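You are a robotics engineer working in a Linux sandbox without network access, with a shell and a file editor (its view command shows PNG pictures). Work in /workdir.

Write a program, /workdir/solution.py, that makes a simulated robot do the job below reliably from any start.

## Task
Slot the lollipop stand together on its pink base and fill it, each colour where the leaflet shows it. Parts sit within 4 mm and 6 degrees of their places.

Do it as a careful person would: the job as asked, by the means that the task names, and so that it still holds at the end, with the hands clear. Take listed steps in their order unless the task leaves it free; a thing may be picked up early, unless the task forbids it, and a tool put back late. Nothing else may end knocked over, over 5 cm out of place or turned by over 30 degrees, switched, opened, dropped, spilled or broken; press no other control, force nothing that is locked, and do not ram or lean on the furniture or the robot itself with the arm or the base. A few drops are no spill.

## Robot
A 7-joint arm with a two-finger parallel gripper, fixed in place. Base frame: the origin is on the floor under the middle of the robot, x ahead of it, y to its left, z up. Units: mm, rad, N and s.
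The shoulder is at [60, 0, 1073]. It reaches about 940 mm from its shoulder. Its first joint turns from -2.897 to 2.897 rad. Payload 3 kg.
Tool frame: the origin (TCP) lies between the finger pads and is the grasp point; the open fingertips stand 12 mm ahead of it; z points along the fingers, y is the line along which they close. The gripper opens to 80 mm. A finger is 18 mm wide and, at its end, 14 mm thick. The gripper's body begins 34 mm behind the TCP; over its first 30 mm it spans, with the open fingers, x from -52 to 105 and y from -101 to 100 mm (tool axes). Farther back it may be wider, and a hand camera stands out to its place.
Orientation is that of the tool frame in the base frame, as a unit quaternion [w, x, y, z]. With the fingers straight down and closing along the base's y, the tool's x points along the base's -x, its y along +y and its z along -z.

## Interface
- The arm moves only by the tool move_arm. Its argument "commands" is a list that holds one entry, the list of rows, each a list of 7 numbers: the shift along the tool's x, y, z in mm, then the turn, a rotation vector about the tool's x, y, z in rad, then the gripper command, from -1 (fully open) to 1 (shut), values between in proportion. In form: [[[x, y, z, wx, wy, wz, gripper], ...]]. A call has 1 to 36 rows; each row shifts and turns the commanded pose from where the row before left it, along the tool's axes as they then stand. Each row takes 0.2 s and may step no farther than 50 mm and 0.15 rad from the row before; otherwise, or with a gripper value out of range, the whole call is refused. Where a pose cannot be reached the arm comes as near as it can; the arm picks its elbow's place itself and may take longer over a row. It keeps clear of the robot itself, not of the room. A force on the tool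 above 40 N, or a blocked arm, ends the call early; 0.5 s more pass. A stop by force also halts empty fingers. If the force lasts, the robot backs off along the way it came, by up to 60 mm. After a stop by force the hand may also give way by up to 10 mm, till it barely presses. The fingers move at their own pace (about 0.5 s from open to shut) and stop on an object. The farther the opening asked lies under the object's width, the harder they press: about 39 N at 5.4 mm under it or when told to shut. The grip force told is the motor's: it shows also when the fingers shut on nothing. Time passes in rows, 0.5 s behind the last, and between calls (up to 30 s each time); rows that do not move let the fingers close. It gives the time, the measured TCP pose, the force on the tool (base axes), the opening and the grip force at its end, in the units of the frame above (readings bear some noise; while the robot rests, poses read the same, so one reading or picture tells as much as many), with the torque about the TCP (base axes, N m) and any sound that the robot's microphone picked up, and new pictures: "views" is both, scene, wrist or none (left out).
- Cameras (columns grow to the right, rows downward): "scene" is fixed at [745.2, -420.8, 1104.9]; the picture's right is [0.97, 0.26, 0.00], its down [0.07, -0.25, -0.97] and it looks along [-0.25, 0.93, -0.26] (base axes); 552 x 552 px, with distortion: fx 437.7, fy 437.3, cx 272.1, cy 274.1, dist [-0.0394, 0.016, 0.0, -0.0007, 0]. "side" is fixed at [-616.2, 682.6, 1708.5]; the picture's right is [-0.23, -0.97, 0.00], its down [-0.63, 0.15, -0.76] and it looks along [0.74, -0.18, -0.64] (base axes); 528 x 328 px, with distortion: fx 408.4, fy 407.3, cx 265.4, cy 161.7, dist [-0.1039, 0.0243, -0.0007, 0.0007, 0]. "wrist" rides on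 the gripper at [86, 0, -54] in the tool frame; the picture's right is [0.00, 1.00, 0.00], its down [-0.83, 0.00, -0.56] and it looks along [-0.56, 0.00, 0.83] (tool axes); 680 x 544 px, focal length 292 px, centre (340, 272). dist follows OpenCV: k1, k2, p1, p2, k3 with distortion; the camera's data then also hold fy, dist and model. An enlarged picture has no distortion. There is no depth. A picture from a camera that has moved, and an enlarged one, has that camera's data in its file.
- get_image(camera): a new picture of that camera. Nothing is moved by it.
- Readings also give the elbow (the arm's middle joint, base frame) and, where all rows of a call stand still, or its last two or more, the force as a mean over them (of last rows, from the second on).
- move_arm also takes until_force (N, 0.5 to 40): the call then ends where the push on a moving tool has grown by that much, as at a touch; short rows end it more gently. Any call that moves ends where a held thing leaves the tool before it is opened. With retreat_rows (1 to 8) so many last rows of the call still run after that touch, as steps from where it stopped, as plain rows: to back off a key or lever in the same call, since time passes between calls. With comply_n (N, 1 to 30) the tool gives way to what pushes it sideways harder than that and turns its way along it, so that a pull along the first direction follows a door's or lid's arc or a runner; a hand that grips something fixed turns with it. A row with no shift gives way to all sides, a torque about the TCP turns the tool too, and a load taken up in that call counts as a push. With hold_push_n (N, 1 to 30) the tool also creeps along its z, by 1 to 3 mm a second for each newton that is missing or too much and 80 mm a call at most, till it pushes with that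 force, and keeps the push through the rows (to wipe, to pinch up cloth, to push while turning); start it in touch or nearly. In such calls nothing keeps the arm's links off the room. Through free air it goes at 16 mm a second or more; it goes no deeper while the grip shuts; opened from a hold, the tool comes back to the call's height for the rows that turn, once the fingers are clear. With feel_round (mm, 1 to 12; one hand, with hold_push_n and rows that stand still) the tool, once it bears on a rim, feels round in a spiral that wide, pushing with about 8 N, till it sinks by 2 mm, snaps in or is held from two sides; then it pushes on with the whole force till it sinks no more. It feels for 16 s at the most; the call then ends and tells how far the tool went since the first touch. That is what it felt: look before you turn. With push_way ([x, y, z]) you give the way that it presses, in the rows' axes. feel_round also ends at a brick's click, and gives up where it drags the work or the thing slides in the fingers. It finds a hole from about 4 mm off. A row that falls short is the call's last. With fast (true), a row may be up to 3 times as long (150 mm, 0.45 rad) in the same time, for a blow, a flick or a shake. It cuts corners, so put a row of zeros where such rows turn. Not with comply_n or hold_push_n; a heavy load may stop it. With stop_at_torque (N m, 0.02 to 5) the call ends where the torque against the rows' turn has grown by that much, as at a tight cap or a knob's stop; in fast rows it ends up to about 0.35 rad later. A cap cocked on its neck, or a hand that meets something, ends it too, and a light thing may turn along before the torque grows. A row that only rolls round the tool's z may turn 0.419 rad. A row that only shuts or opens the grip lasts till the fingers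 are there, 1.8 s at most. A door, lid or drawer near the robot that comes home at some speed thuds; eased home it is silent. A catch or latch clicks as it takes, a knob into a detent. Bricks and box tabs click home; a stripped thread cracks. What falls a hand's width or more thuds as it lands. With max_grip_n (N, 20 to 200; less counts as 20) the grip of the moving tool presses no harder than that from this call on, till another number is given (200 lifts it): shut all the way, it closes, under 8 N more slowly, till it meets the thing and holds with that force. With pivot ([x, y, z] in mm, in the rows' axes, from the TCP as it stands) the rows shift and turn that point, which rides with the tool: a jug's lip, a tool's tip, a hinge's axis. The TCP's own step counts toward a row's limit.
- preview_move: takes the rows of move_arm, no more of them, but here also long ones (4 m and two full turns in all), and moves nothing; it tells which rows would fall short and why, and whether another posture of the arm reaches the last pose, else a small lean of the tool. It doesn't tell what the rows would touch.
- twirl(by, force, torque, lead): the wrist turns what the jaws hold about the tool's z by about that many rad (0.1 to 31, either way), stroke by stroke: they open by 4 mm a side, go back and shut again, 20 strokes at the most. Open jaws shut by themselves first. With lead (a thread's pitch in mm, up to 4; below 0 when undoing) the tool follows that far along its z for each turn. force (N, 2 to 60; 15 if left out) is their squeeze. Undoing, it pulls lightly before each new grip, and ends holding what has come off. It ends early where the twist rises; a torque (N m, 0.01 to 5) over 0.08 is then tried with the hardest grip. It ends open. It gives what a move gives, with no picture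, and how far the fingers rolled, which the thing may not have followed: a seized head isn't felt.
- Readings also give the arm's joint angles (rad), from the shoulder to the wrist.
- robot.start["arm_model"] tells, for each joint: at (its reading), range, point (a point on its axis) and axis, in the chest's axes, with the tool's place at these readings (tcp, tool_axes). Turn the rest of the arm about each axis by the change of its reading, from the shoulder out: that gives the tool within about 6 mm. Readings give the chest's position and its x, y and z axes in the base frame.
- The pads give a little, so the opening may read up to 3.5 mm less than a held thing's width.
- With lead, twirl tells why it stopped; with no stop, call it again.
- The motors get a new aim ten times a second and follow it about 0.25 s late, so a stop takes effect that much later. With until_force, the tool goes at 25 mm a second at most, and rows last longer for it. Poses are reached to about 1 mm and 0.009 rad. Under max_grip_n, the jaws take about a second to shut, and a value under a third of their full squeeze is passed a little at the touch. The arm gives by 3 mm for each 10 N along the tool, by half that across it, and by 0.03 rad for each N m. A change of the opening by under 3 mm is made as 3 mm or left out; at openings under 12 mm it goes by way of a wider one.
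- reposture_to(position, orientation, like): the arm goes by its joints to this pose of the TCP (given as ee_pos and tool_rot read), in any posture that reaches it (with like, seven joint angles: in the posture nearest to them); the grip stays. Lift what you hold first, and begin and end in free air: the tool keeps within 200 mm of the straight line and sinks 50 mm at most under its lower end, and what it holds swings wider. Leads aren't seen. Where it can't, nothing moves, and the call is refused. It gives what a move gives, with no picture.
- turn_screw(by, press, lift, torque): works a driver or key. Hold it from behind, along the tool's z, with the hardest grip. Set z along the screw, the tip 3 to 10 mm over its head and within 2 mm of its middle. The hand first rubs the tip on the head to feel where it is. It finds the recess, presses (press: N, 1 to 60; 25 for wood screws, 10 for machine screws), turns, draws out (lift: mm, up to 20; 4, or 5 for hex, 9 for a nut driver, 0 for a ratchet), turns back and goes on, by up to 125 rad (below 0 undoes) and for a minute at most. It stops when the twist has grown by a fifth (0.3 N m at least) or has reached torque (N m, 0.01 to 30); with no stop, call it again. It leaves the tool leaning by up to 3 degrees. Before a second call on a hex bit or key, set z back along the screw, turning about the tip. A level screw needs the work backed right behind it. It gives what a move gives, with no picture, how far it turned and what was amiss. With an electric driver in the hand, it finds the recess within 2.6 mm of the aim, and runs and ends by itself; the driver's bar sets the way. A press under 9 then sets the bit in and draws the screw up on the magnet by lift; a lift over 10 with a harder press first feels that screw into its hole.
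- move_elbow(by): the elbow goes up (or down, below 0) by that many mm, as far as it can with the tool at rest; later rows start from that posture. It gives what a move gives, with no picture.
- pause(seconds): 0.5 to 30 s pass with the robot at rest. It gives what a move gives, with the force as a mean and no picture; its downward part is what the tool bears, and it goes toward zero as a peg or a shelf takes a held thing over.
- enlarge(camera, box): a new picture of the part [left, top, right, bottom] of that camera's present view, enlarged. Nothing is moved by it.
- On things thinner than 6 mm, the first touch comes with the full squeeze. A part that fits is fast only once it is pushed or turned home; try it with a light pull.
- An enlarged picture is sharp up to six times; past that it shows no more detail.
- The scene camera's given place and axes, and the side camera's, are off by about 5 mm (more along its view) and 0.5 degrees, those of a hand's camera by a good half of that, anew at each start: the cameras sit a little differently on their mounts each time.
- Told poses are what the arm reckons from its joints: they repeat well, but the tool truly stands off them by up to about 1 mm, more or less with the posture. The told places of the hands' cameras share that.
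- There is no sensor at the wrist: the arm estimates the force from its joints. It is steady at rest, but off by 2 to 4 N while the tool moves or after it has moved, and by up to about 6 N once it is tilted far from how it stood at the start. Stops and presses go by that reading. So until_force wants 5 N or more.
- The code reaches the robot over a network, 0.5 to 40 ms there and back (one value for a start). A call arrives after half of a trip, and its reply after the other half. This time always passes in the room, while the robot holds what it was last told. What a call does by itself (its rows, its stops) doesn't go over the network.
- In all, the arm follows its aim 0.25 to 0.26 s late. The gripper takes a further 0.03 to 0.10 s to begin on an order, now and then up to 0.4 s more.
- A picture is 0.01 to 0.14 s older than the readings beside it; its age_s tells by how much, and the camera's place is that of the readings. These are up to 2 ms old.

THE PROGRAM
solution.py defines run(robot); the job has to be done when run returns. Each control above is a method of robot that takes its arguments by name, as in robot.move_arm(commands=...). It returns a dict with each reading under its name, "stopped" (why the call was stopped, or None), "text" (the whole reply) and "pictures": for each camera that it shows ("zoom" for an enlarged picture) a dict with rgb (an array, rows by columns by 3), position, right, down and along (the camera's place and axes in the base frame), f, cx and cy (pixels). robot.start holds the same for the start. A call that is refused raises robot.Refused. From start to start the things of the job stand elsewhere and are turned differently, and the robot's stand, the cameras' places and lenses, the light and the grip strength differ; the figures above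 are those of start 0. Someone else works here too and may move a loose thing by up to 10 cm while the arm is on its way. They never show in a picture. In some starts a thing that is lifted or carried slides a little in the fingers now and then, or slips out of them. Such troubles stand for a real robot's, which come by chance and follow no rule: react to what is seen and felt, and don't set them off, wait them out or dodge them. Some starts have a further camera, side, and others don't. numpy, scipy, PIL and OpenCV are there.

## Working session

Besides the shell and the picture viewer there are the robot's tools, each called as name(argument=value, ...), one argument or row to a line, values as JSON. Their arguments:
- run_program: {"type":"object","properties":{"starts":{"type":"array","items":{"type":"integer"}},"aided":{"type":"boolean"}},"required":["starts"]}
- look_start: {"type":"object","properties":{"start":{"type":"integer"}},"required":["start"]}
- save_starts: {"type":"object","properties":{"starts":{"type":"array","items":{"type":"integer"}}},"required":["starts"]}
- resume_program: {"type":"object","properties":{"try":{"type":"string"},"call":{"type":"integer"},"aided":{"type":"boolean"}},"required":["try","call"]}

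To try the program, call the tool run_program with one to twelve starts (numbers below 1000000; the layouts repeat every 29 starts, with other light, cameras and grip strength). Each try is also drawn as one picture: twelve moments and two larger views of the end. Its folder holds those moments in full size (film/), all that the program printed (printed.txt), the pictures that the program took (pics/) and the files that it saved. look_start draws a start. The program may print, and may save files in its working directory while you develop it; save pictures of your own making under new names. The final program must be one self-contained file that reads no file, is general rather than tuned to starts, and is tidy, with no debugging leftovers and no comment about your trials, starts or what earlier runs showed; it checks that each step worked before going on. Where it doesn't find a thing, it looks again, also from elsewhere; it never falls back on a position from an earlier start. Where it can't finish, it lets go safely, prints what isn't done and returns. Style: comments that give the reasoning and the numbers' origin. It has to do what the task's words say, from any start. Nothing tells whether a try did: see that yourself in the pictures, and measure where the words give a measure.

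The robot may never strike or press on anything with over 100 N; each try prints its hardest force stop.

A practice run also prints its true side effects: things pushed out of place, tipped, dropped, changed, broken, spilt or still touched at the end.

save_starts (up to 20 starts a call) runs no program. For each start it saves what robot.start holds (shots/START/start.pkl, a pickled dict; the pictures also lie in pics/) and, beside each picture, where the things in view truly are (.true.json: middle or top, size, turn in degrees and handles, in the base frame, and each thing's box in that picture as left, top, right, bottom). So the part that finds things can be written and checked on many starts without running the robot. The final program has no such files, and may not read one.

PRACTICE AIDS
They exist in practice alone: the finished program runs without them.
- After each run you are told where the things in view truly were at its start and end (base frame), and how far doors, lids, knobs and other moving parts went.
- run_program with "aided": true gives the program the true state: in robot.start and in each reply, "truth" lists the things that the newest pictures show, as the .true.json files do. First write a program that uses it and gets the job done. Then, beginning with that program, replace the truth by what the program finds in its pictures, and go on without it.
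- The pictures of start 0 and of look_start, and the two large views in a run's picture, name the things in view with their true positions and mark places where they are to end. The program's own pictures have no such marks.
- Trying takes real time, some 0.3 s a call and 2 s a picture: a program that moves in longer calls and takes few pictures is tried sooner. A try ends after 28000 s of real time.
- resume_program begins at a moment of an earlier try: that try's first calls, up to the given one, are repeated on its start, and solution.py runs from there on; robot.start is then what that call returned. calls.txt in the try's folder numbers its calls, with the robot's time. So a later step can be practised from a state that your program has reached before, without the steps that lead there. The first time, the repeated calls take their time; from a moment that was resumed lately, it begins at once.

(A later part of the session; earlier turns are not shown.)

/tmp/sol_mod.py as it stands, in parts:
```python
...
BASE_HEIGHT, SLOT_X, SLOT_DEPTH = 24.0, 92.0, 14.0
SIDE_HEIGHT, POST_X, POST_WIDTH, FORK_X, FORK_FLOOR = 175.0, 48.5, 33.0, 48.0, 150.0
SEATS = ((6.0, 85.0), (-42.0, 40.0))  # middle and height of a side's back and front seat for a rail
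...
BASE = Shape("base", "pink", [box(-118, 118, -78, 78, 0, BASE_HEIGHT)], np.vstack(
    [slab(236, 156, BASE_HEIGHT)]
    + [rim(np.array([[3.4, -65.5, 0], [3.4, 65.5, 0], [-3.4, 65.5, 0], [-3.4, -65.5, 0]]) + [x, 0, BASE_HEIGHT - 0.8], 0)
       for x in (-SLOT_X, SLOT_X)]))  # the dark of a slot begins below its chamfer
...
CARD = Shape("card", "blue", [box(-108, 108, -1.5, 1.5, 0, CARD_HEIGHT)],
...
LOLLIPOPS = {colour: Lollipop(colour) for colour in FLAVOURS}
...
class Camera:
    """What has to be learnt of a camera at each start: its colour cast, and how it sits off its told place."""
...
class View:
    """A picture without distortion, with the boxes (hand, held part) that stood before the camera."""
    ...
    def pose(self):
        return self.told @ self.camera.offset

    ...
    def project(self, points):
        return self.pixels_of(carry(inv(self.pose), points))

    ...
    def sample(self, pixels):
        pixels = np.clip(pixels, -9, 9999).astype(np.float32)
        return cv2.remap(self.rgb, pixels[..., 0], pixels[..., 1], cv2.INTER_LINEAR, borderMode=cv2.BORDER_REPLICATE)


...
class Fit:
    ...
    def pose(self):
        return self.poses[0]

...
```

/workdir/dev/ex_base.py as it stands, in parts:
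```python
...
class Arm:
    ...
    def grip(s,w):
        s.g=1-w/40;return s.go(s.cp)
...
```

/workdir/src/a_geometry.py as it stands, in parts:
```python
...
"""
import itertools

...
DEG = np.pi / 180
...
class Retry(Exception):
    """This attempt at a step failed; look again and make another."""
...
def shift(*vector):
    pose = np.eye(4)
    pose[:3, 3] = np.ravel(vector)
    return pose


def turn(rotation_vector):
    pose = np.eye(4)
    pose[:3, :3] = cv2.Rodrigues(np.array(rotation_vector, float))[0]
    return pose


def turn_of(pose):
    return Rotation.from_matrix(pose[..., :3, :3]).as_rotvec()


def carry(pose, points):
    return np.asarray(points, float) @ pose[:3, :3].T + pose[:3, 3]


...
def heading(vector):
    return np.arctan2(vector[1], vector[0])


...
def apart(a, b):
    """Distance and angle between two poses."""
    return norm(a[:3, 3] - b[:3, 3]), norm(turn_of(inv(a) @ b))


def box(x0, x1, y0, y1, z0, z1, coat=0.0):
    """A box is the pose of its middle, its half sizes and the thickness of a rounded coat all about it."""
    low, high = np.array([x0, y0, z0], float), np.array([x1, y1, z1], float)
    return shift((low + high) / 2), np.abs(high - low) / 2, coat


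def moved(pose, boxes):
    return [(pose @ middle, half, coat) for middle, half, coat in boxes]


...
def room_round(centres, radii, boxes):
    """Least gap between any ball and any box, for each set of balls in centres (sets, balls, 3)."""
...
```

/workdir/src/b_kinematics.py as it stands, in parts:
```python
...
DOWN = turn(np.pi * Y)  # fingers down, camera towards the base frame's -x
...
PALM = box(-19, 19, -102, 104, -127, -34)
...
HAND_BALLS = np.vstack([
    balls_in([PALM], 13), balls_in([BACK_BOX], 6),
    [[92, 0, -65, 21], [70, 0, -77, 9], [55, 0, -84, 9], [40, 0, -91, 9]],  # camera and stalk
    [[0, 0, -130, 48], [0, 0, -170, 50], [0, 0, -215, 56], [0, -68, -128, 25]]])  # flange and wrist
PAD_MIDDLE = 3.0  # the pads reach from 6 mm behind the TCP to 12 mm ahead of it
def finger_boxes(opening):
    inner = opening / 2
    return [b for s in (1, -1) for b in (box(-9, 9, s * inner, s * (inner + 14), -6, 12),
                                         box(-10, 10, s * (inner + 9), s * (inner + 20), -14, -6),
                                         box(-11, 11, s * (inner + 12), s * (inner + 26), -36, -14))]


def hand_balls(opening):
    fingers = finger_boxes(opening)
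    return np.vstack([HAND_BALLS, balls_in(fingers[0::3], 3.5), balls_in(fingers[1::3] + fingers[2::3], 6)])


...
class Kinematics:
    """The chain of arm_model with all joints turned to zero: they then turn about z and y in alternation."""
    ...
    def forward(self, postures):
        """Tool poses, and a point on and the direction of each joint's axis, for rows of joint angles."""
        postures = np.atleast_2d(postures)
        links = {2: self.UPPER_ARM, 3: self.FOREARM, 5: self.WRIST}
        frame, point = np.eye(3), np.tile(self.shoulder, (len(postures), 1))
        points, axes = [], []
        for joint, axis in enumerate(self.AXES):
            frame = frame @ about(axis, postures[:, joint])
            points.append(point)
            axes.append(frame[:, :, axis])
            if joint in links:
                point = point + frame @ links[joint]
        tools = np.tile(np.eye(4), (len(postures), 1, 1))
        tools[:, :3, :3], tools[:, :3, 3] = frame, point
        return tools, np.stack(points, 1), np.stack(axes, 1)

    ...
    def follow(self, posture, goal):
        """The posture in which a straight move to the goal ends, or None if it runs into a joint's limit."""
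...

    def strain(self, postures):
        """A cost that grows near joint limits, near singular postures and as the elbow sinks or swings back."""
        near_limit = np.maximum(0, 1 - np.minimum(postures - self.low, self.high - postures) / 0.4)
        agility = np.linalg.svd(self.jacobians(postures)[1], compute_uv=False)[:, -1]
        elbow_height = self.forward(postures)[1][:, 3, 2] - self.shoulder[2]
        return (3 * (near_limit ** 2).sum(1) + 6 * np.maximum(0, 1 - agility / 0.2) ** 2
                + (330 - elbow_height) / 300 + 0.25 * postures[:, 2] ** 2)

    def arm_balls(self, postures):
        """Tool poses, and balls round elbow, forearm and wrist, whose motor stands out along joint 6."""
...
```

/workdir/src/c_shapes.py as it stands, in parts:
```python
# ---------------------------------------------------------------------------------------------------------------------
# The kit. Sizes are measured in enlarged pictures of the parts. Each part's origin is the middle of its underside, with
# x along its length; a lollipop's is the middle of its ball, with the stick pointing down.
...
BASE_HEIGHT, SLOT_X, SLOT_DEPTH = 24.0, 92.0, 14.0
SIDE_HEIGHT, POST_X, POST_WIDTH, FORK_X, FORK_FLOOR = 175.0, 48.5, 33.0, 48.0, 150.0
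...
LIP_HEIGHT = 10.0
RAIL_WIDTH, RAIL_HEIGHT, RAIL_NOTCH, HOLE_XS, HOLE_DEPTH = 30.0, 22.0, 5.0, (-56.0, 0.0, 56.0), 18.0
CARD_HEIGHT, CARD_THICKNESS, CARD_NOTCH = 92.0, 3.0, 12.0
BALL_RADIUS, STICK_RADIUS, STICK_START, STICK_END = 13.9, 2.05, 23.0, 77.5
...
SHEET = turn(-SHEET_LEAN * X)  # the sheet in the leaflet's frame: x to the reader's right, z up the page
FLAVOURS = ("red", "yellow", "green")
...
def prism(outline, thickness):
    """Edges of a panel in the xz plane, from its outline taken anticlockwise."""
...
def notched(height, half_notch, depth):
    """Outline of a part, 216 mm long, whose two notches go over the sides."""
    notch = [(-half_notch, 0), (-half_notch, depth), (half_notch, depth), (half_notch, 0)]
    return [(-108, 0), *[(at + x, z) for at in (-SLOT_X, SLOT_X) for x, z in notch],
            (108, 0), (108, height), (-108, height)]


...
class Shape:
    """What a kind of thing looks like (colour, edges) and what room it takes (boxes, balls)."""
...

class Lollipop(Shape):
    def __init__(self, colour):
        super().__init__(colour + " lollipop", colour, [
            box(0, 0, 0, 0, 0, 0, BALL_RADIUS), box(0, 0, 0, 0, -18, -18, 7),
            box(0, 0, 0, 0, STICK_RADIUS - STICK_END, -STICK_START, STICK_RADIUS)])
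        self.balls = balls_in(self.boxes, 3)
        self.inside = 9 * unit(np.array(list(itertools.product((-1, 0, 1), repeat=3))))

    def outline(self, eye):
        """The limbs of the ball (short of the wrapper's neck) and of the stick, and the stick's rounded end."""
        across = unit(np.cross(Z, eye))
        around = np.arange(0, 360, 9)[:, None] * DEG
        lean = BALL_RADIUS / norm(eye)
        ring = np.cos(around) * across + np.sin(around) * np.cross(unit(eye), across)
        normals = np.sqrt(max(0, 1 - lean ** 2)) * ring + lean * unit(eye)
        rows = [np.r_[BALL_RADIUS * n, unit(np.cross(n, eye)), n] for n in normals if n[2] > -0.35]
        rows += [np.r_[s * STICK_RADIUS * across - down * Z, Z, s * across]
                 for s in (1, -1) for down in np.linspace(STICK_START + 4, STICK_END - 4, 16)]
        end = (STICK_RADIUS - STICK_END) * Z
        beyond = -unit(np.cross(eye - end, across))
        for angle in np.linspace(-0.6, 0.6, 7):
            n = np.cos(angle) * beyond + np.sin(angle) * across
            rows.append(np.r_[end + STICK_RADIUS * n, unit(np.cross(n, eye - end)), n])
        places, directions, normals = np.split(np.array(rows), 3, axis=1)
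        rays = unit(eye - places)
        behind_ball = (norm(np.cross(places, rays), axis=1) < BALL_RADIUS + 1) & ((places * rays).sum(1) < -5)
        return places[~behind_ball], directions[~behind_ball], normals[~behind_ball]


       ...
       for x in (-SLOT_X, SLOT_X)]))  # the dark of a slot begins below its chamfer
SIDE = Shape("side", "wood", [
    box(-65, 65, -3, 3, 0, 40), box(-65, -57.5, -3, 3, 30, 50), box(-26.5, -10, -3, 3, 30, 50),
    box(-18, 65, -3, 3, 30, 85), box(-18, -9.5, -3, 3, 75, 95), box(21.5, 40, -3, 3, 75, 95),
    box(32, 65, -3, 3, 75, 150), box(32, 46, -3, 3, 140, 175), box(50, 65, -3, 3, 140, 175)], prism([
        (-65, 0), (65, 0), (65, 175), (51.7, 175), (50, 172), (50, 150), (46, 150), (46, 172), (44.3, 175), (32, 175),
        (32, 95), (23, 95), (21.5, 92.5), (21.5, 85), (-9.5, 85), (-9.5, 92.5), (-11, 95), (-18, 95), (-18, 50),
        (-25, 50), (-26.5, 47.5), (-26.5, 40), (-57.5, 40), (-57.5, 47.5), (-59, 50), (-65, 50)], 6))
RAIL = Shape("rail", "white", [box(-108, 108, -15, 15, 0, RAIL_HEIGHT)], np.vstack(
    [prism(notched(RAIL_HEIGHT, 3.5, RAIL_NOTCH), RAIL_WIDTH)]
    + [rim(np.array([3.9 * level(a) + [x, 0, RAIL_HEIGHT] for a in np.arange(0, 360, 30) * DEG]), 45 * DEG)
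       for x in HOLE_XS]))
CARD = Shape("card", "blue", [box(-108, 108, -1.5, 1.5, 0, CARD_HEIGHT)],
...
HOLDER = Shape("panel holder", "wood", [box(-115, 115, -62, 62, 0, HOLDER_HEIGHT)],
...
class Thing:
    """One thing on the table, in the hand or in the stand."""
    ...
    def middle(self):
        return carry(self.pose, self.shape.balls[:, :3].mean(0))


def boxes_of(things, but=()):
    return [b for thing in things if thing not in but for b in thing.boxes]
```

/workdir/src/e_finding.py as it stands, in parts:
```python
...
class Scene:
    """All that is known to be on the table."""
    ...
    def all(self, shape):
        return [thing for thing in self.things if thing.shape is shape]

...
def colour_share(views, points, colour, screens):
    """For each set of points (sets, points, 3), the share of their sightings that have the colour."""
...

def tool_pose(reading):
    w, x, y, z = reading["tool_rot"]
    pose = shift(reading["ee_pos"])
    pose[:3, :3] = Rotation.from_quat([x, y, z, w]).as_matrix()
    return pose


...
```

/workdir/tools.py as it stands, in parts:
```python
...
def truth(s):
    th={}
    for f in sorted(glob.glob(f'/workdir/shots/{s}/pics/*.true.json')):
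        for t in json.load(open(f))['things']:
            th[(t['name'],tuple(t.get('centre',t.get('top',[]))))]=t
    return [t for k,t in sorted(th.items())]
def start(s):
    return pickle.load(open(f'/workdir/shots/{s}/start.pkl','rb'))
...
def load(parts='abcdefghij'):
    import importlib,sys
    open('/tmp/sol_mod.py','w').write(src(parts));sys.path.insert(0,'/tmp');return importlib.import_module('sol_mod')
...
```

```bash
cd /workdir; python3 - <<'E'
p='src/b_kinematics.py';s=open(p).read()
s=s.replace('''    def strain(self, postures):''','''    def bend_to(self, postures, points):
        """Nearby postures that put the TCP at the points, with the tool turned as little as the joints allow."""
        weights, firsts = np.array([1, 1, 1, 0.3, 0.3, 0.3]), self.forward(postures)[0]
        for _ in range(25):
            tools, jacobians = self.jacobians(postures)
            errors = np.c_[(points - tools[:, :3, 3]) / 300, turn_of(firsts @ inv(tools))] * weights
            errors *= 0.12 / np.maximum(norm(errors, axis=1, keepdims=True), 0.12)
            weighted = (jacobians * weights[:, None]).transpose(0, 2, 1)
            steps = weighted @ inv(weighted.transpose(0, 2, 1) @ weighted + 0.02 * np.eye(6)) @ errors[..., None]
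            postures = np.clip(postures + steps[..., 0], self.low + 0.08, self.high - 0.08)
        return postures

    def strain(self, postures):''')
open(p,'w').write(s)
p='src/e_finding.py';s=open(p).read()
a=s.index("def tool_pose(reading)")
s=s[:a]+'''def read_leaflet(leaflet, views):
    """The colours of the back and the front row, from the left, or None if the views do not show them clearly.

    The leaflet's last panel shows the stand from above, card at the top, with the balls at these places on the page.
    """
    spots = np.array([[carry(leaflet.pose @ SHEET, [x + dx, 0, z + dz]) for dx in (-2, 0, 2) for dz in (-2, 0, 2)]
                      for z in (67, 48) for x in (130, 151.5, 173)])
    shares = np.array([colour_share(views, spots, colour, []) for colour in FLAVOURS])
    colours, (_, second, first) = [FLAVOURS[k] for k in shares.argmax(0)], np.sort(shares, 0)
    if np.all(first > second + 0.2) and sorted(colours) == sorted(2 * FLAVOURS):
        return colours[:3], colours[3:]
    return None


'''
open(p,'w').write(s)
E
cat > src/f_arm.py <<'E'
# ---------------------------------------------------------------------------------------------------------------------
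# Driving the robot
# ---------------------------------------------------------------------------------------------------------------------

class Arm:
    """The robot's controls in terms of poses. Rows add up on the commanded pose, so that is tracked here as aim."""

    def __init__(self, robot):
        self.robot, self.kinematics, self.camera = robot, Kinematics(robot.start), Camera()
        self.read(robot.start)
        self.aim, self.width = self.tool, self.opening

    def read(self, reading):
        w, x, y, z = reading["tool_rot"]
        self.tool = shift(reading["ee_pos"]) @ turn(Rotation.from_quat([x, y, z, w]).as_rotvec())
        self.posture, self.opening = np.array(reading["joint angles"]), reading["opening"]
        self.force, self.stopped = np.array(reading["force"]), reading["stopped"]
        if self.stopped:
            self.aim = self.tool
        return reading

    def move(self, goal, step=15, **options):
        """A straight move, in rows of step mm, with a last row in which the arm comes to rest."""
        distance, angle = apart(self.aim, goal)
        count = int(np.clip(np.ceil(max(distance / step, angle / 0.08)), 1, 35))
        way, twist = (inv(self.aim) @ goal)[:3, 3] / count, turn_of(inv(self.aim) @ goal) / count
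        rows = [[*carry(turn(-k * twist), way), *twist] for k in range(count)] + [[0] * 6]
        rows = np.c_[rows, np.full(len(rows), np.clip(1 - self.width / 40, -1, 1))]
        reading = self.robot.move_arm(commands=[rows.tolist()], **options)
        self.aim = goal
        return self.read(reading)

    def reposture(self, posture):
        goal = self.kinematics.forward(posture)[0][0]
        x, y, z, w = Rotation.from_matrix(goal[:3, :3]).as_quat().tolist()
        reading = self.robot.reposture_to(position=goal[:3, 3].tolist(), orientation=[w, x, y, z], like=posture.tolist())
        self.aim = goal
        self.read(reading)

    def set_fingers(self, width):
        self.width = min(width, 80)
        self.move(self.aim)

    def picture(self):
        return self.robot.get_image(camera="wrist")["pictures"]["wrist"]

    def view_of(self, picture):
        return View(picture, self.camera, moved(self.tool, [PALM, *finger_boxes(self.opening)]))

    def look(self):
        return self.view_of(self.picture())

    def look_closely(self, view, points):
        """An enlarged view of the points, from where the given view was taken."""
        pixels, size = view.project(points), np.array(view.rgb.shape[1::-1])
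        low, high = np.clip(pixels.min(0) - 25, 0, size - 60), np.clip(pixels.max(0) + 25, 60, size)
        reply = self.robot.enlarge(camera="wrist", box=[int(bound) for bound in (*low, *high)])
        return self.view_of(reply["pictures"]["zoom"])

    def balance_white(self):
        """Sets the camera's gains so that the white shanks of the open fingers come out grey."""
        view = self.look()
        shanks = np.array([[[10, s * (self.opening / 2 + 12 + back / 2), -back] for back in range(10, 20)]
                           for s in (1, -1)])
        white = np.median(view.sample(view.project(carry(self.tool, shanks))), (0, 1))
        self.camera.gains = np.float32(white.max() / white)


E
cat > src/g_planning.py <<'E'
# ---------------------------------------------------------------------------------------------------------------------
# Planning grips and routes
# ---------------------------------------------------------------------------------------------------------------------

IMPOSSIBLE = 1000.0
STAND_OFF = 60.0  # the hand comes in and leaves along its fingers by this much
ROBOT_STAND = [box(-130, 150, -100, 100, 0, 1000), box(-400, -130, -300, 300, 0, 2000)]  # column and camera pole


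def crowding(room, least, ample):
    """A cost that grows as the room shrinks from ample to least."""
    return np.where(room < least, IMPOSSIBLE, 3 * np.clip((ample - room) / (ample - least), 0, 1) ** 2)


def raised(pose, height):
    return shift(height * Z) @ pose


def backed(tool, distance=STAND_OFF):
    return tool @ shift(-distance * Z)


def spread_over(poses, balls):
    """Centres (poses, balls, 3) and radii of balls that ride with each of the poses."""
    poses = np.array(poses)
    return balls[:, :3] @ poses[:, :3, :3].transpose(0, 2, 1) + poses[:, None, :3, 3], balls[:, 3]


def grips_on(thing):
    """Cost and tool pose of each way to hold the thing so that the hand camera sees what has to be slotted in."""
    if isinstance(thing.shape, Lollipop):
        yield from grips_on_ball(thing)
        return
    if thing.shape is SIDE:  # by the two edges of its post: the camera then faces the panel
        spots = [(0, shift(POST_X, 0, SIDE_HEIGHT - 17) @ turn(s * np.pi / 2 * Z)) for s in (1, -1)]
        leans = (0, 12, 24, 36, -12, -24)
    else:  # from above and off the middle, so that the camera looks down past the near end
        top, offsets = (RAIL_HEIGHT - 6, (28, 5, 50)) if thing.shape is RAIL else (CARD_HEIGHT - 10, (45, 65))
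        spots = [(abs(x - offsets[0]) / 30, turn(angle * Z) @ shift(-x, 0, top))
                 for x in offsets for angle in (0, np.pi)]
        leans = (0, 12, 24, -12, -24)
    for (cost, spot), lean in itertools.product(spots, leans):
        yield cost + (lean / 30) ** 2, thing.pose @ spot @ DOWN @ turn(-lean * DEG * Y)


def grips_on_ball(thing):
    """The stick slants from the fingers towards the camera: it is then seen, and the hand can keep off the card."""
    stick = -thing.pose[:3, 2]
    for azimuth, tilt in itertools.product(np.arange(0, 360, 15) * DEG, np.arange(0, 60, 9) * DEG):
        tool = shift(thing.pose[:3, 3]) @ turn((heading(stick) + azimuth) * Z) @ turn(tilt * Y) @ DOWN
        for tool in (tool, tool @ turn(np.pi * Z)):
            x, y, z = stick @ tool[:3, :3]
            slant = np.arctan2(x, z) / DEG
            if abs(y) < 0.55 and 30 < slant < 58:
                yield ((slant - 45) / 14) ** 2 + (y / 0.45) ** 2, backed(tool, PAD_MIDDLE + 1.5)


def alike_poses(shape, pose):
    """The poses in which a shape fills the same room."""
    count = 24 if isinstance(shape, Lollipop) else 1 if shape is SIDE else 2
    return [pose @ turn(2 * np.pi * k / count * Z) for k in range(count)]


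class Reach:
    """The tool's pose at which a thing is taken or left, and how to get there.

    rise lifts the thing clear of all else. empty and laden are the postures from which the hand moves in, without
    and with the thing.
    """

    def __init__(self, cost=IMPOSSIBLE, tool=None, rise=0.0, empty=None, laden=None):
        self.cost, self.tool, self.rise, self.empty, self.laden = cost, tool, rise, empty, laden


class Planner:
    """Plans among the things of the scene, leaving out those that are being handled."""

    def __init__(self, kinematics, scene=None, but=()):
        self.kinematics, self.scene = kinematics, scene
        self.boxes = ROBOT_STAND + (boxes_of(scene.things, but) if scene else [])
        self.floor = scene.table_height if scene else 0.0

    def room(self, centres, radii):
        return np.minimum(room_round(centres, radii, self.boxes), (centres[..., 2] - radii).min(1) - self.floor)

    def rise_for(self, shape, pose):
        rises = np.arange(40, 141, 10)
        rooms = self.room(*spread_over([raised(pose, rise) for rise in rises], shape.balls))
        return rises[np.argmax(rooms >= min(20, rooms.max()))]

    def hand_cost(self, tool, width, rise):
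        """For the hand alone. Its fingertips may come close to the table, whose height is known well."""
        way = [backed(tool, distance) for distance in (0, 12, 25, 40, STAND_OFF)]
        way += [raised(tool, height) for height in np.linspace(0, rise, 5)[1:]]
        body = self.room(*spread_over(way, HAND_BALLS)).min()
        fingers = room_round(*spread_over(way, hand_balls(width)[len(HAND_BALLS):]), self.boxes).min()
        tips = min(middle[2, 3] - np.abs(middle[2, :3]) @ half for middle, half, _ in moved(tool, finger_boxes(width)))
        return crowding(body, 4, 16) + crowding(fingers, 0.5, 7) + crowding(tips - self.floor, -1, 1.5)

    def reach(self, tool, rise, cost=0.0, stand_off=STAND_OFF):
        """Adds the arm's part to a pose of the hand."""
        postures = self.kinematics.postures(tool)
        if len(postures):
            rooms = self.room(*self.kinematics.arm_balls(postures)[1:])
            costs = self.kinematics.strain(postures) + crowding(rooms, 8, 45)
            for index in np.argsort(costs)[:12:4]:
                empty, laden = (self.kinematics.follow(postures[index], end)
                                for end in (backed(tool, stand_off), raised(tool, rise)))
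                if costs[index] < IMPOSSIBLE and empty is not None and laden is not None:
                    return Reach(cost + costs[index], tool, rise, empty, laden)
        return Reach()

    def best_reach(self, tools, width, rise, bound=IMPOSSIBLE):
        best = Reach()
        for cost, tool in sorted(((self.hand_cost(tool, width, rise), tool) for tool in tools), key=lambda c: c[0]):
            if cost < min(best.cost, bound):
                best = min(best, self.reach(tool, rise, cost), key=lambda reach: reach.cost)
        return best

    def delivery(self, shape, hold, goal, bound=IMPOSSIBLE):
        """The best way to leave a thing at the goal, given its pose in the tool frame."""
        return self.best_reach([pose @ inv(hold) for pose in alike_poses(shape, goal)],
                               shape.grip_width + 2 * shape.leeway, self.rise_for(shape, goal), bound)

    def transfer(self, thing, goal, bound=IMPOSSIBLE):
        """The cost of bringing the thing to the goal in one grip, and the reach with which to take it."""
        rise, width = self.rise_for(thing.shape, thing.pose), thing.shape.grip_width + 2 * thing.shape.leeway
        covered = room_round(*spread_over([raised(thing.pose, h) for h in (3, 6, 10, 15)], thing.shape.balls),
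                             self.boxes).min() < -1.5
        grips = [(cost + 5 * covered + self.hand_cost(tool, width, rise), tool) for cost, tool in grips_on(thing)]
        best = (IMPOSSIBLE, None)
        for cost, tool in sorted(grips, key=lambda grip: grip[0]):
            pick = self.reach(tool, rise, cost) if cost < bound else Reach()
            if pick.cost < bound:
                total = pick.cost + self.delivery(thing.shape, inv(tool) @ thing.pose, goal, bound - pick.cost).cost
                if total < bound:
                    best, bound = (total, pick), total - 0.3  # a smaller gain is not worth the search
        return best

    def rooms_along(self, postures, balls):
        """The room round arm, hand and load at every 10 mm or so of moves from each posture to the next."""
        ends = spread_over(self.kinematics.forward(postures)[0], balls)[0]
        counts = 2 + norm(np.diff(ends, axis=0), axis=2).max(1) // 10
        dense = np.vstack([np.linspace(a, b, int(count)) for a, b, count in zip(postures, postures[1:], counts)])
        tools, centres, radii = self.kinematics.arm_balls(dense)
        return np.minimum(self.room(*spread_over(tools, balls)), self.room(centres, radii))

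    def route(self, start, goal, balls):
        """Postures from start to goal. The TCP goes round the shoulder, as low as is clear, so nothing can fall far."""
        ends = self.kinematics.forward([start, goal])[0][:, :3, 3] - self.kinematics.shoulder
        count = 2 + int(np.abs(goal - start).max() / 0.8)
        radii, azimuths, heights = (np.linspace(*pair, count) for pair in (norm(ends[:, :2], axis=1), heading(ends.T),
                                                                           ends[:, 2]))
        wanted = min(22, *(self.rooms_along(np.array([end, end]), balls)[0] - 3 for end in (start, goal)))
        best_room, best = -np.inf, None
        for rise in (None, 0, 40, 80, 120, 170, 230):
            points = np.c_[radii * np.cos(azimuths), radii * np.sin(azimuths),
                           heights if rise is None else np.full(count, heights.max() + rise)]
            between = self.kinematics.bend_to(np.linspace(start, goal, count), points + self.kinematics.shoulder)
            postures = np.array([start, *(p for p in between if min(norm(p - start), norm(p - goal)) > 0.03), goal])
            room = self.rooms_along(postures, balls).min()
            if room > best_room:
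                best_room, best = room, postures[1:]
            if room >= wanted:
                break
        if best_room < min(wanted, 6):
            raise Retry("there is no clear way")
        return best


E
python3 - <<'E'
p='/workdir/src/c_shapes.py';s=open(p).read()
s=s.replace('''class Lollipop(Shape):
    def __init__(self, colour):
        super().__init__(colour + " lollipop", colour, [
            box(0, 0, 0, 0, 0, 0, BALL_RADIUS), box(0, 0, 0, 0, -18, -18, 7),
            box(0, 0, 0, 0, STICK_RADIUS - STICK_END, -STICK_START, STICK_RADIUS)])
''','''class Part(Shape):
    """A shape that is handled.

    The fingers close on grip_width from a gap of leeway on either side. feet are the points that have to find their
    way into the stand, and they first meet it when the part is still entry above its place.
    """

    def __init__(self, *shape, grip_width, leeway, feet, entry):
        super().__init__(*shape)
        self.grip_width, self.leeway, self.feet, self.entry = grip_width, leeway, np.array(feet, float), entry


class Lollipop(Part):
    def __init__(self, colour):
        super().__init__(colour + " lollipop", colour, [
            box(0, 0, 0, 0, 0, 0, BALL_RADIUS), box(0, 0, 0, 0, -18, -18, 7),
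            box(0, 0, 0, 0, STICK_RADIUS - STICK_END, -STICK_START, STICK_RADIUS)],
            grip_width=26, leeway=6, feet=[-STICK_END * Z], entry=HOLE_DEPTH)
''')
s=s.replace('SIDE = Shape(','SIDE = Part(').replace('RAIL = Shape(','RAIL = Part(').replace('CARD = Shape(','CARD = Part(')
s=s.replace("(-59, 50), (-65, 50)], 6))","(-59, 50), (-65, 50)], 6),\n    grip_width=POST_WIDTH, leeway=9, feet=[-65 * X, 65 * X], entry=SLOT_DEPTH)")
s=s.replace("       for x in HOLE_XS]))","       for x in HOLE_XS]),\n    grip_width=RAIL_WIDTH, leeway=6, feet=[-SLOT_X * X, SLOT_X * X], entry=LIP_HEIGHT + RAIL_NOTCH)")
s=s.replace("             prism(notched(CARD_HEIGHT, 3.7, CARD_NOTCH), CARD_THICKNESS), 0.65)","            prism(notched(CARD_HEIGHT, 3.7, CARD_NOTCH), CARD_THICKNESS), 0.65,\n            grip_width=CARD_THICKNESS, leeway=8, feet=[-SLOT_X * X, SLOT_X * X],\n            entry=SIDE_HEIGHT - FORK_FLOOR + CARD_NOTCH)")
open(p,'w').write(s)
p='/workdir/src/b_kinematics.py';s=open(p).read()
s=s.replace('''def hand_balls(opening):''','''@functools.lru_cache
def hand_balls(opening):''')
open(p,'w').write(s)
p='/workdir/src/a_geometry.py';s=open(p).read()
s=s.replace('import itertools','import functools\nimport itertools')
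open(p,'w').write(s)
E
python3 -c "
from tools import *
for s in (4,5):
  for t in truth(s): print({k:v for k,v in t.items() if k!='box'})
" | cut -c1-200
```

```text
{'name': 'drilled block', 'centre': [544.0, 341.0, 754.0], 'size': [180.0, 110.0, 28.0], 'yaw': -36.0, 'tilt': 0, 'foot_top_z': [740.0, 768.0]}
{'name': 'drilled rail', 'centre': [41.0, 733.0, 751.0], 'size': [216.0, 30.0, 22.0], 'yaw': 145.0, 'tilt': 0, 'foot_top_z': [740.0, 762.0]}
{'name': 'drilled rail', 'centre': [193.0, 548.0, 751.0], 'size': [216.0, 30.0, 22.0], 'yaw': 148.0, 'tilt': 0, 'foot_top_z': [740.0, 762.0]}
{'name': 'green lollipop', 'centre': [266.0, 405.0, 749.0], 'size': [27.0, 27.0, 90.0], 'yaw': -38.0, 'tilt': 81, 'foot_top_z': [728.0, 769.0]}
{'name': 'green lollipop', 'centre': [615.0, 208.0, 748.0], 'size': [27.0, 27.0, 90.0], 'yaw': 110.0, 'tilt': 81, 'foot_top_z': [725.0, 772.0]}
{'name': 'header card', 'centre': [169.0, 703.0, 792.0], 'size': [216.0, 3.0, 92.0], 'yaw': -45.0, 'tilt': 0, 'foot_top_z': [746.0, 838.0]}
{'name': 'red lollipop', 'centre': [593.0, 204.0, 749.0], 'size': [27.0, 27.0, 90.0], 'yaw': 34.0, 'tilt': 82, 'foot_top_z': [727.0, 771.0]}
{'name': 'red lollipop', 'centre': [604.0, 455.0, 748.0], 'size': [27.0, 27.0, 90.0], 'yaw': -160.0, 'tilt': 81, 'foot_top_z': [725.0, 772.0]}
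{'name': 'stand base', 'centre': [399.0, 555.0, 752.0], 'size': [236.0, 156.0, 24.0], 'yaw': -47.0, 'tilt': 0, 'foot_top_z': [740.0, 764.0]}
{'name': 'stepped side', 'centre': [171.0, 763.0, 833.0], 'size': [130.0, 6.0, 175.0], 'yaw': -45.0, 'tilt': 0, 'foot_top_z': [746.0, 921.0]}
{'name': 'stepped side', 'centre': [259.0, 738.0, 833.0], 'size': [130.0, 6.0, 175.0], 'yaw': 135.0, 'tilt': 0, 'foot_top_z': [746.0, 921.0]}
{'name': 'yellow lollipop', 'centre': [335.0, 345.0, 748.0], 'size': [27.0, 27.0, 90.0], 'yaw': -100.0, 'tilt': 81, 'foot_top_z': [725.0, 772.0]}
{'name': 'yellow lollipop', 'centre': [612.0, 326.0, 793.0], 'size': [27.0, 27.0, 90.0], 'yaw': -19.0, 'tilt': 5, 'foot_top_z': [747.0, 840.0]}
{'name': 'drilled block', 'centre': [714.0, 149.0, 754.0], 'size': [180.0, 110.0, 28.0], 'yaw': -45.0, 'tilt': 0, 'foot_top_z': [740.0, 768.0]}
{'name': 'drilled rail', 'centre': [191.0, 486.0, 751.0], 'size': [216.0, 30.0, 22.0], 'yaw': -60.0, 'tilt': 0, 'foot_top_z': [740.0, 762.0]}
{'name': 'drilled rail', 'centre': [458.0, 268.0, 751.0], 'size': [216.0, 30.0, 22.0], 'yaw': -48.0, 'tilt': 0, 'foot_top_z': [740.0, 762.0]}
{'name': 'green lollipop', 'centre': [323.0, 323.0, 748.0], 'size': [27.0, 27.0, 90.0], 'yaw': -130.0, 'tilt': 81, 'foot_top_z': [725.0, 772.0]}
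{'name': 'green lollipop', 'centre': [561.0, 117.0, 748.0], 'size': [27.0, 27.0, 90.0], 'yaw': 15.0, 'tilt': 81, 'foot_top_z': [725.0, 772.0]}
{'name': 'header card', 'centre': [328.0, 509.0, 792.0], 'size': [216.0, 3.0, 92.0], 'yaw': -29.0, 'tilt': 0, 'foot_top_z': [746.0, 838.0]}
{'name': 'red lollipop', 'centre': [728.0, 258.0, 748.0], 'size': [27.0, 27.0, 90.0], 'yaw': 53.0, 'tilt': 81, 'foot_top_z': [725.0, 772.0]}
{'name': 'red lollipop', 'centre': [912.0, 51.0, 748.0], 'size': [27.0, 27.0, 90.0], 'yaw': 161.0, 'tilt': 81, 'foot_top_z': [725.0, 772.0]}
{'name': 'stand base', 'centre': [553.0, 372.0, 752.0], 'size': [236.0, 156.0, 24.0], 'yaw': -49.0, 'tilt': 0, 'foot_top_z': [740.0, 764.0]}
{'name': 'stepped side', 'centre': [314.0, 567.0, 833.0], 'size': [130.0, 6.0, 175.0], 'yaw': -29.0, 'tilt': 0, 'foot_top_z': [746.0, 921.0]}
{'name': 'stepped side', 'centre': [406.0, 566.0, 833.0], 'size': [130.0, 6.0, 175.0], 'yaw': 151.0, 'tilt': 0, 'foot_top_z': [746.0, 921.0]}
{'name': 'yellow lollipop', 'centre': [728.0, -21.0, 748.0], 'size': [27.0, 27.0, 90.0], 'yaw': 0.0, 'tilt': 81, 'foot_top_z': [725.0, 772.0]}
{'name': 'yellow lollipop', 'centre': [782.0, 267.0, 748.0], 'size': [27.0, 27.0, 90.0], 'yaw': 84.0, 'tilt': 81, 'foot_top_z': [725.0, 772.0]}
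```

```bash
cd /workdir; cat > src/h_stand.py <<'E'
# ---------------------------------------------------------------------------------------------------------------------
# The stand. Its frame is the base's: seen from the front, x runs to the right and y to the back.
# ---------------------------------------------------------------------------------------------------------------------

SLOT_FLOOR = BASE_HEIGHT - SLOT_DEPTH


class Place:
    """Where a part belongs, and the thing that sits there."""

    def __init__(self, name, shape, pose):
        self.name, self.shape, self.pose, self.thing = name, shape, pose, None


def stand_places(rows):
    """The places in the order of the leaflet's steps."""
    sides = [Place(name + " side", SIDE, shift(x, 0, SLOT_FLOOR) @ turn(np.pi / 2 * Z))
             for name, x in (("left", -SLOT_X), ("right", SLOT_X))]
    rails = [Place(name + " rail", RAIL, shift(0, y, SLOT_FLOOR + height - RAIL_NOTCH))
             for name, (y, height) in zip(("back", "front"), SEATS)]
    card = Place("header card", CARD, shift(0, FORK_X, SLOT_FLOOR + FORK_FLOOR - CARD_NOTCH))
    holes = [Place(f"{colour} lollipop in the {rail.name}", LOLLIPOPS[colour],
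                   rail.pose @ shift(x, 0, RAIL_HEIGHT - HOLE_DEPTH + STICK_END))
             for rail, row in zip(rails, rows) for x, colour in zip(HOLE_XS, row)]
    return [*sides, *rails[::-1], card, *holes]  # the low rail first: it sets the sides upright for the high one


E
cat > dev/truthscene.py <<'E'
import sys,time;sys.path.insert(0,'/workdir')
from tools import *
def things_of(M,tr):
    from sol_mod import shift,turn,Z,X,DEG,Thing
    out=[]
    for t in tr:
        n=t['name'];c=np.array(t['centre'],float);R=turn(t['yaw']*DEG*Z)
        sh={'drilled block':M.BLOCK,'drilled rail':M.RAIL,'header card':M.CARD,'stand base':M.BASE,'stepped side':M.SIDE,'panel holder':M.HOLDER}.get(n)
        if sh: out.append(Thing(sh,shift(c)@R@shift(-t['size'][2]/2*Z)))
        elif 'lollipop' in n: out.append(Thing(M.LOLLIPOPS[n.split()[0]],shift(c)@R@turn(t['tilt']*DEG*X)@shift(31.8*Z)))
    return out
def scene_of(M,s):
    from sol_mod import shift,turn,Z,X,DEG,Thing
    sc=M.Scene(740.,np.float32([[[-300,-500]],[[1500,-500]],[[1500,1500]],[[-300,1500]]]));sc.things=things_of(M,truth(s))
    if not sc.all(M.HOLDER): sc.things.append(Thing(M.HOLDER,sc.all(M.CARD)[0].pose@shift(0,44,-6)))
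    return sc
E
cat > dev/t_plan.py <<'E'
from truthscene import *
M=load('abcdefgh');from sol_mod import *
for s in map(int,sys.argv[1:]):
    sc=scene_of(M,s);K=Kinematics(start(s));t0=time.time();base=sc.all(BASE)[0]
    loose=[t for t in sc.things if isinstance(t.shape,Part)];home={t:t.pose for t in loose}
    d=base.pose[:3,3]-K.shoulder
    for B in alike_poses(BASE,base.pose):
        a=(heading(B[:3,1])-heading(d)+np.pi)%(2*np.pi)-np.pi
        if abs(a)>125*DEG: continue
        o='';left=list(loose)
        for t in loose:t.pose=home[t]
        for pl in stand_places((['green','red','yellow'],['red','yellow','green'])):
            r=[(Planner(K,sc,[t]).transfer(t,B@pl.pose),t) for t in left if t.shape is pl.shape]
            if not r: o+='   ?    ';continue
            (c,pick),t=min(r,key=lambda x:x[0][0])
            o+=f' {pick.cost:4.1f}+{c-pick.cost:<3.1f}' if pick else '   XXX   '
            t.pose=B@pl.pose;left.remove(t)
        print(f'{s:2d} r{norm(d[:2]):.0f} a{a/DEG:4.0f}',o,'t%.0f'%(time.time()-t0),flush=True)
E
cd dev; export OMP_NUM_THREADS=1 OPENBLAS_NUM_THREADS=1; (python3 t_plan.py $(seq 0 14) > /tmp/p1 2>&1 & sleep 2; python3 t_plan.py $(seq 15 28) > /tmp/p2 2>&1; wait); cat /tmp/p1 /tmp/p2
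```

```text
 0 r798 a-108   7.0+0.8  8.6+0.5  0.3+2.0  0.5+0.8  0.9+0.5  1.4+3.3  0.4+1.5  1.3+1.0  2.1+6.7   XXX      XXX    t4
 0 r798 a  72   5.8+0.7  7.1+4.4  0.3+0.8  0.5+0.8  0.9+0.6  0.4+0.4  0.4+0.7  1.6+1.2  1.3+0.5   XXX      XXX    t6
 1 r581 a -25   5.7+0.3  5.9+0.2  0.4+0.3  0.6+0.3  0.7+0.2  1.5+0.9  0.7+0.8  0.3+0.2  0.8+0.7  0.7+0.4   XXX    t3
 2 r604 a -12   5.7+0.4  5.9+0.3  0.3+0.3  0.5+0.3  0.7+0.2  0.4+0.5  2.6+0.2  0.3+0.2   XXX     0.5+0.2  1.9+0.2 t2
 3 r690 a   5   5.4+0.5  5.6+0.6  0.4+0.5  0.5+0.5  0.4+0.5   XXX     0.5+0.4  0.3+0.3  0.8+0.3   XXX      XXX    t1
 4 r650 a -16   5.6+0.5  6.1+0.4  2.1+0.4  3.1+0.4  0.5+0.3  0.6+0.4  0.8+0.3  0.3+0.2   XXX     5.5+0.3  1.2+0.2 t5
 5 r618 a   4   5.3+0.3  5.3+0.4  0.3+0.3  0.8+0.4  0.3+0.3  0.3+0.3   XXX     0.7+0.2   XXX      XXX     0.4+0.2 t1
 6 r679 a   5   5.6+0.5  5.8+0.5  0.4+0.4  0.4+0.5  0.5+0.4  0.8+0.3  0.4+0.3  0.6+0.3   XXX      XXX     1.3+0.3 t2
 7 r615 a   9   5.3+0.3  5.4+0.4  0.3+0.3  1.2+0.3  0.3+0.3   XXX      XXX     2.0+0.2   XXX      XXX      XXX    t1
 8 r678 a  69   5.4+0.2  5.5+0.7  0.2+0.5   XXX     0.4+0.3  0.3+0.2  0.6+0.4  0.4+0.5  0.8+0.2  0.6+0.4   XXX    t1
 8 r678 a-111   5.4+0.6  5.5+0.2  0.2+0.7   XXX     0.4+0.2  0.3+1.1  0.7+0.7  0.7+0.6  0.8+1.4  0.6+1.0   XXX    t6
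 9 r750 a  89   5.5+0.3  6.2+0.7  0.4+1.0  0.8+0.5  0.5+0.4  0.4+0.3  1.2+0.7  0.7+0.9  1.0+0.4  0.7+0.8  0.9+0.9 t3
 9 r750 a -91   6.1+0.7  5.8+0.3  0.4+1.1  1.2+0.6  0.5+0.4  0.4+0.9  1.2+0.8  0.7+0.6  1.0+1.6  0.8+0.8  0.6+0.7 t7
10 r721 a  79   5.4+0.3  5.6+0.8  0.2+0.6  1.8+0.5  0.4+0.3  0.9+0.3  1.0+0.5  0.2+0.7  1.0+0.3  3.4+0.6  0.9+0.8 t2
10 r721 a-101   5.5+0.7  5.5+0.2  0.2+0.9  1.8+0.5  0.4+0.3  0.9+1.0  1.0+0.9  0.2+0.7  1.0+1.3  3.4+0.7  1.4+0.7 t6
11 r610 a  -5   5.6+0.3  5.9+0.3  0.3+0.3  1.6+0.3  0.5+0.3   XXX     0.5+0.3  0.4+0.2   XXX     2.7+0.2   XXX    t1
12 r610 a  11   5.4+0.3  5.5+0.4  0.4+0.3  0.5+0.3  0.4+0.2  1.3+0.2  1.9+0.2  1.3+0.2   XXX     1.9+0.2   XXX    t1
13 r580 a  63   5.5+0.1  5.7+0.4  1.1+0.2  1.3+0.2  0.5+0.1  2.3+0.1  0.7+0.2  0.2+0.3  2.4+0.2  4.3+0.3  3.1+0.3 t1
13 r580 a-117   5.5+0.3  5.7+0.1  1.2+0.4  1.2+0.2  0.5+0.1  2.2+0.4  2.4+0.5  0.5+0.3   XXX      XXX     3.1+0.2 t3
14 r552 a   9   5.2+0.2  5.3+0.2  0.4+0.2   XXX     0.2+0.1  1.3+0.1   XXX     0.2+0.1   XXX     4.7+0.3   XXX    t1
15 r635 a   4   5.6+0.4  5.9+0.4  0.3+0.4  0.5+0.4  0.6+0.3  0.4+0.3   XXX     1.7+0.2   XXX     2.9+0.2   XXX    t2
16 r679 a  78   5.5+0.2  5.7+0.7  0.3+0.5  1.2+0.4  0.5+0.2  0.3+0.2  0.5+0.4  1.9+0.5  0.8+0.3   XXX     0.3+0.6 t2
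16 r679 a-102   5.5+0.6  5.7+0.2  0.3+0.7  1.2+0.3  0.5+0.2  0.5+0.9  0.5+0.9  1.9+0.4  1.0+0.7   XXX     1.0+0.9 t5
17 r627 a  -0   5.5+0.4  5.7+0.4  0.3+0.3  0.4+0.4  0.5+0.3  0.4+0.3  0.6+0.3  3.1+0.2  0.8+0.3   XXX     1.4+0.2 t2
18 r616 a -36   5.9+0.4  7.7+0.3  0.3+0.3  1.2+0.3  0.7+0.2  0.2+0.5  1.0+0.5  1.0+0.4  1.8+0.5  0.9+0.4  0.3+0.2 t2
19 r587 a  -7   5.5+0.3  5.7+0.3  0.3+0.3  1.3+0.3  0.5+0.2  0.3+0.4  0.4+0.3  0.4+0.2   XXX     0.6+0.2  1.1+0.2 t1
20 r657 a  -3   5.5+0.5  5.6+0.4  0.3+0.4  2.9+0.4  0.5+0.4  1.2+0.3  0.5+0.3  0.4+0.3  0.9+0.3   XXX      XXX    t1
21 r647 a  14   5.5+0.4  5.7+0.5  0.3+0.4  0.5+0.4  0.5+0.3  0.9+0.2  2.4+0.2  0.6+0.3   XXX      XXX      XXX    t1
22 r564 a   4   5.3+0.2  5.4+0.3  0.2+0.3  0.3+0.3  0.3+0.2  0.2+0.2  0.7+0.2  1.0+0.1   XXX      XXX     0.5+0.1 t1
23 r650 a  -6   5.4+0.5  5.6+0.4  0.3+0.4  0.6+0.4  0.4+0.3  4.7+0.3  0.5+0.4  0.7+0.2  0.7+0.4  1.3+0.2  0.6+0.2 t3
24 r546 a   4   5.3+0.2  5.3+0.2  0.2+0.2  0.3+0.2  0.3+0.1  1.6+0.1  0.9+0.1  0.3+0.1  3.5+0.1   XXX     3.2+0.1 t2
25 r585 a  -4   5.5+0.3  5.8+0.3  0.3+0.3  2.5+0.3  0.5+0.2  0.3+0.3  0.9+0.2  0.8+0.2  3.5+0.2   XXX      XXX    t2
26 r649 a-111   5.5+0.5  5.6+0.1  0.4+0.7   XXX     0.4+0.1  1.1+0.7  0.2+1.1  1.0+0.6  1.1+1.4  1.4+1.0  2.3+0.5 t4
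26 r649 a  69   5.5+0.2  5.6+0.6  0.4+0.4   XXX     0.4+0.2  0.9+0.2  0.2+0.3  1.0+0.4  1.1+0.2  1.1+0.4  2.3+0.5 t7
27 r725 a -88   5.6+0.7  5.7+0.3  0.3+0.8  0.4+0.5  0.5+0.3  3.4+0.8  2.8+0.9   XXX     5.6+1.5   XXX      XXX    t3
27 r725 a  92   5.5+0.3  5.7+0.7  0.3+1.0  0.4+0.5  0.5+0.3  3.4+0.3  2.8+0.7   XXX      XXX      XXX      XXX    t4
28 r733 a -98   5.8+0.7  6.1+0.4  0.3+1.0  0.5+0.5  0.7+0.3  1.4+0.7  1.3+1.1  0.5+0.7  5.8+1.3  6.0+0.7  0.4+0.7 t3
28 r733 a  82   5.9+0.3  6.1+1.1  0.3+0.7  0.5+0.5  0.7+0.3  1.4+0.3  1.3+0.6  1.0+0.8  5.8+0.4  6.0+0.7  0.4+1.2 t6
```

```bash
cd /workdir/dev; cat > /tmp/a.py <<'E'
import sys;sys.path.insert(0,'/workdir/dev')
from truthscene import *
M=load('abcdefgh');from sol_mod import *
for s in range(29):
    sc=scene_of(M,s);K=Kinematics(start(s))
    for t in sc.things:
        if isinstance(t.shape,Lollipop) or t.shape is RAIL:
            P=Planner(K,sc,[t]);w=t.shape.grip_width+2*t.shape.leeway;rise=P.rise_for(t.shape,t.pose)
            G=[g for c,g in grips_on(t)]
            h=[P.hand_cost(g,w,rise)<IMPOSSIBLE for g in G];h2=[P.hand_cost(g,t.shape.grip_width+5,rise)<IMPOSSIBLE for g in G];r=[P.reach(g,rise).cost<IMPOSSIBLE for g in G]
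            if not np.any(np.array(h)&r):
                d=t.pose[:3,3]-K.shoulder
                near=sorted((room_round(t.pose[None,None,:3,3],np.zeros(1),o.boxes)[0],o.shape.name) for o in sc.things if o is not t)[:2]
                print(s,t.shape.name[:3],'r%.0f a%.0f'%(norm(d[:2]),((heading(-t.pose[:3,2])-heading(d))/DEG+180)%360-180),len(G),'hand',sum(h),sum(h2),'ik',sum(len(K.postures(g))>0 for g in G),'reach',sum(r),[(round(a),b) for a,b in near])
E
python3 /tmp/a.py
```

```text
0 yel r660 a149 15 hand 0 0 ik 11 reach 8 [(21, 'drilled block'), (200, 'base')]
3 gre r834 a-115 15 hand 15 15 ik 0 reach 0 [(200, 'base'), (200, 'card')]
3 gre r847 a-148 15 hand 15 15 ik 0 reach 0 [(51, 'green lollipop'), (200, 'base')]
5 red r733 a124 15 hand 0 3 ik 6 reach 4 [(30, 'yellow lollipop'), (36, 'drilled block')]
5 red r866 a-114 15 hand 15 15 ik 0 reach 0 [(200, 'base'), (200, 'card')]
5 yel r798 a155 15 hand 15 15 ik 0 reach 0 [(96, 'drilled block'), (200, 'base')]
7 gre r881 a-179 15 hand 15 15 ik 0 reach 0 [(200, 'base'), (200, 'card')]
7 red r788 a-149 15 hand 15 15 ik 0 reach 0 [(82, 'drilled block'), (200, 'base')]
7 red r817 a-146 15 hand 15 15 ik 0 reach 0 [(94, 'drilled block'), (200, 'base')]
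10 gre r542 a2 15 hand 0 2 ik 15 reach 15 [(16, 'yellow lollipop'), (52, 'rail')]
11 gre r793 a-172 15 hand 15 15 ik 0 reach 0 [(99, 'base'), (200, 'card')]
11 gre r749 a150 15 hand 15 15 ik 0 reach 0 [(200, 'base'), (200, 'card')]
12 gre r797 a114 15 hand 15 15 ik 0 reach 0 [(72, 'drilled block'), (200, 'base')]
12 red r704 a-83 15 hand 0 0 ik 15 reach 14 [(22, 'drilled block'), (56, 'base')]
14 gre r536 a-59 15 hand 0 0 ik 15 reach 15 [(31, 'drilled block'), (39, 'green lollipop')]
14 red r756 a-155 15 hand 15 15 ik 0 reach 0 [(102, 'drilled block'), (200, 'base')]
14 red r790 a-178 15 hand 15 15 ik 0 reach 0 [(200, 'base'), (200, 'card')]
15 gre r869 a89 15 hand 15 15 ik 0 reach 0 [(200, 'base'), (200, 'card')]
15 red r836 a150 15 hand 15 15 ik 0 reach 0 [(109, 'drilled block'), (200, 'base')]
16 yel r716 a165 15 hand 15 15 ik 1 reach 0 [(200, 'base'), (200, 'card')]
17 yel r764 a-175 15 hand 15 15 ik 0 reach 0 [(200, 'base'), (200, 'card')]
19 red r597 a-155 15 hand 0 0 ik 15 reach 13 [(12, 'base'), (120, 'rail')]
20 gre r842 a-148 15 hand 15 15 ik 0 reach 0 [(200, 'base'), (200, 'card')]
21 gre r769 a105 15 hand 0 1 ik 6 reach 6 [(34, 'drilled block'), (57, 'yellow lollipop')]
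21 red r812 a128 15 hand 15 15 ik 0 reach 0 [(56, 'yellow lollipop'), (60, 'green lollipop')]
21 yel r835 a102 15 hand 15 15 ik 0 reach 0 [(200, 'base'), (200, 'card')]
22 red r734 a-152 15 hand 15 15 ik 1 reach 0 [(62, 'green lollipop'), (200, 'base')]
23 gre r713 a-33 15 hand 0 0 ik 15 reach 15 [(32, 'red lollipop'), (64, 'yellow lollipop')]
24 yel r503 a-161 15 hand 0 0 ik 15 reach 15 [(22, 'drilled block'), (37, 'red lollipop')]
27 yel r745 a-155 15 hand 15 15 ik 0 reach 0 [(45, 'green lollipop'), (121, 'base')]
27 yel r626 a-98 15 hand 0 0 ik 15 reach 15 [(8, 'drilled block'), (31, 'red lollipop')]
28 gre r539 a67 15 hand 0 0 ik 15 reach 15 [(12, 'yellow lollipop'), (27, 'red lollipop')]
```

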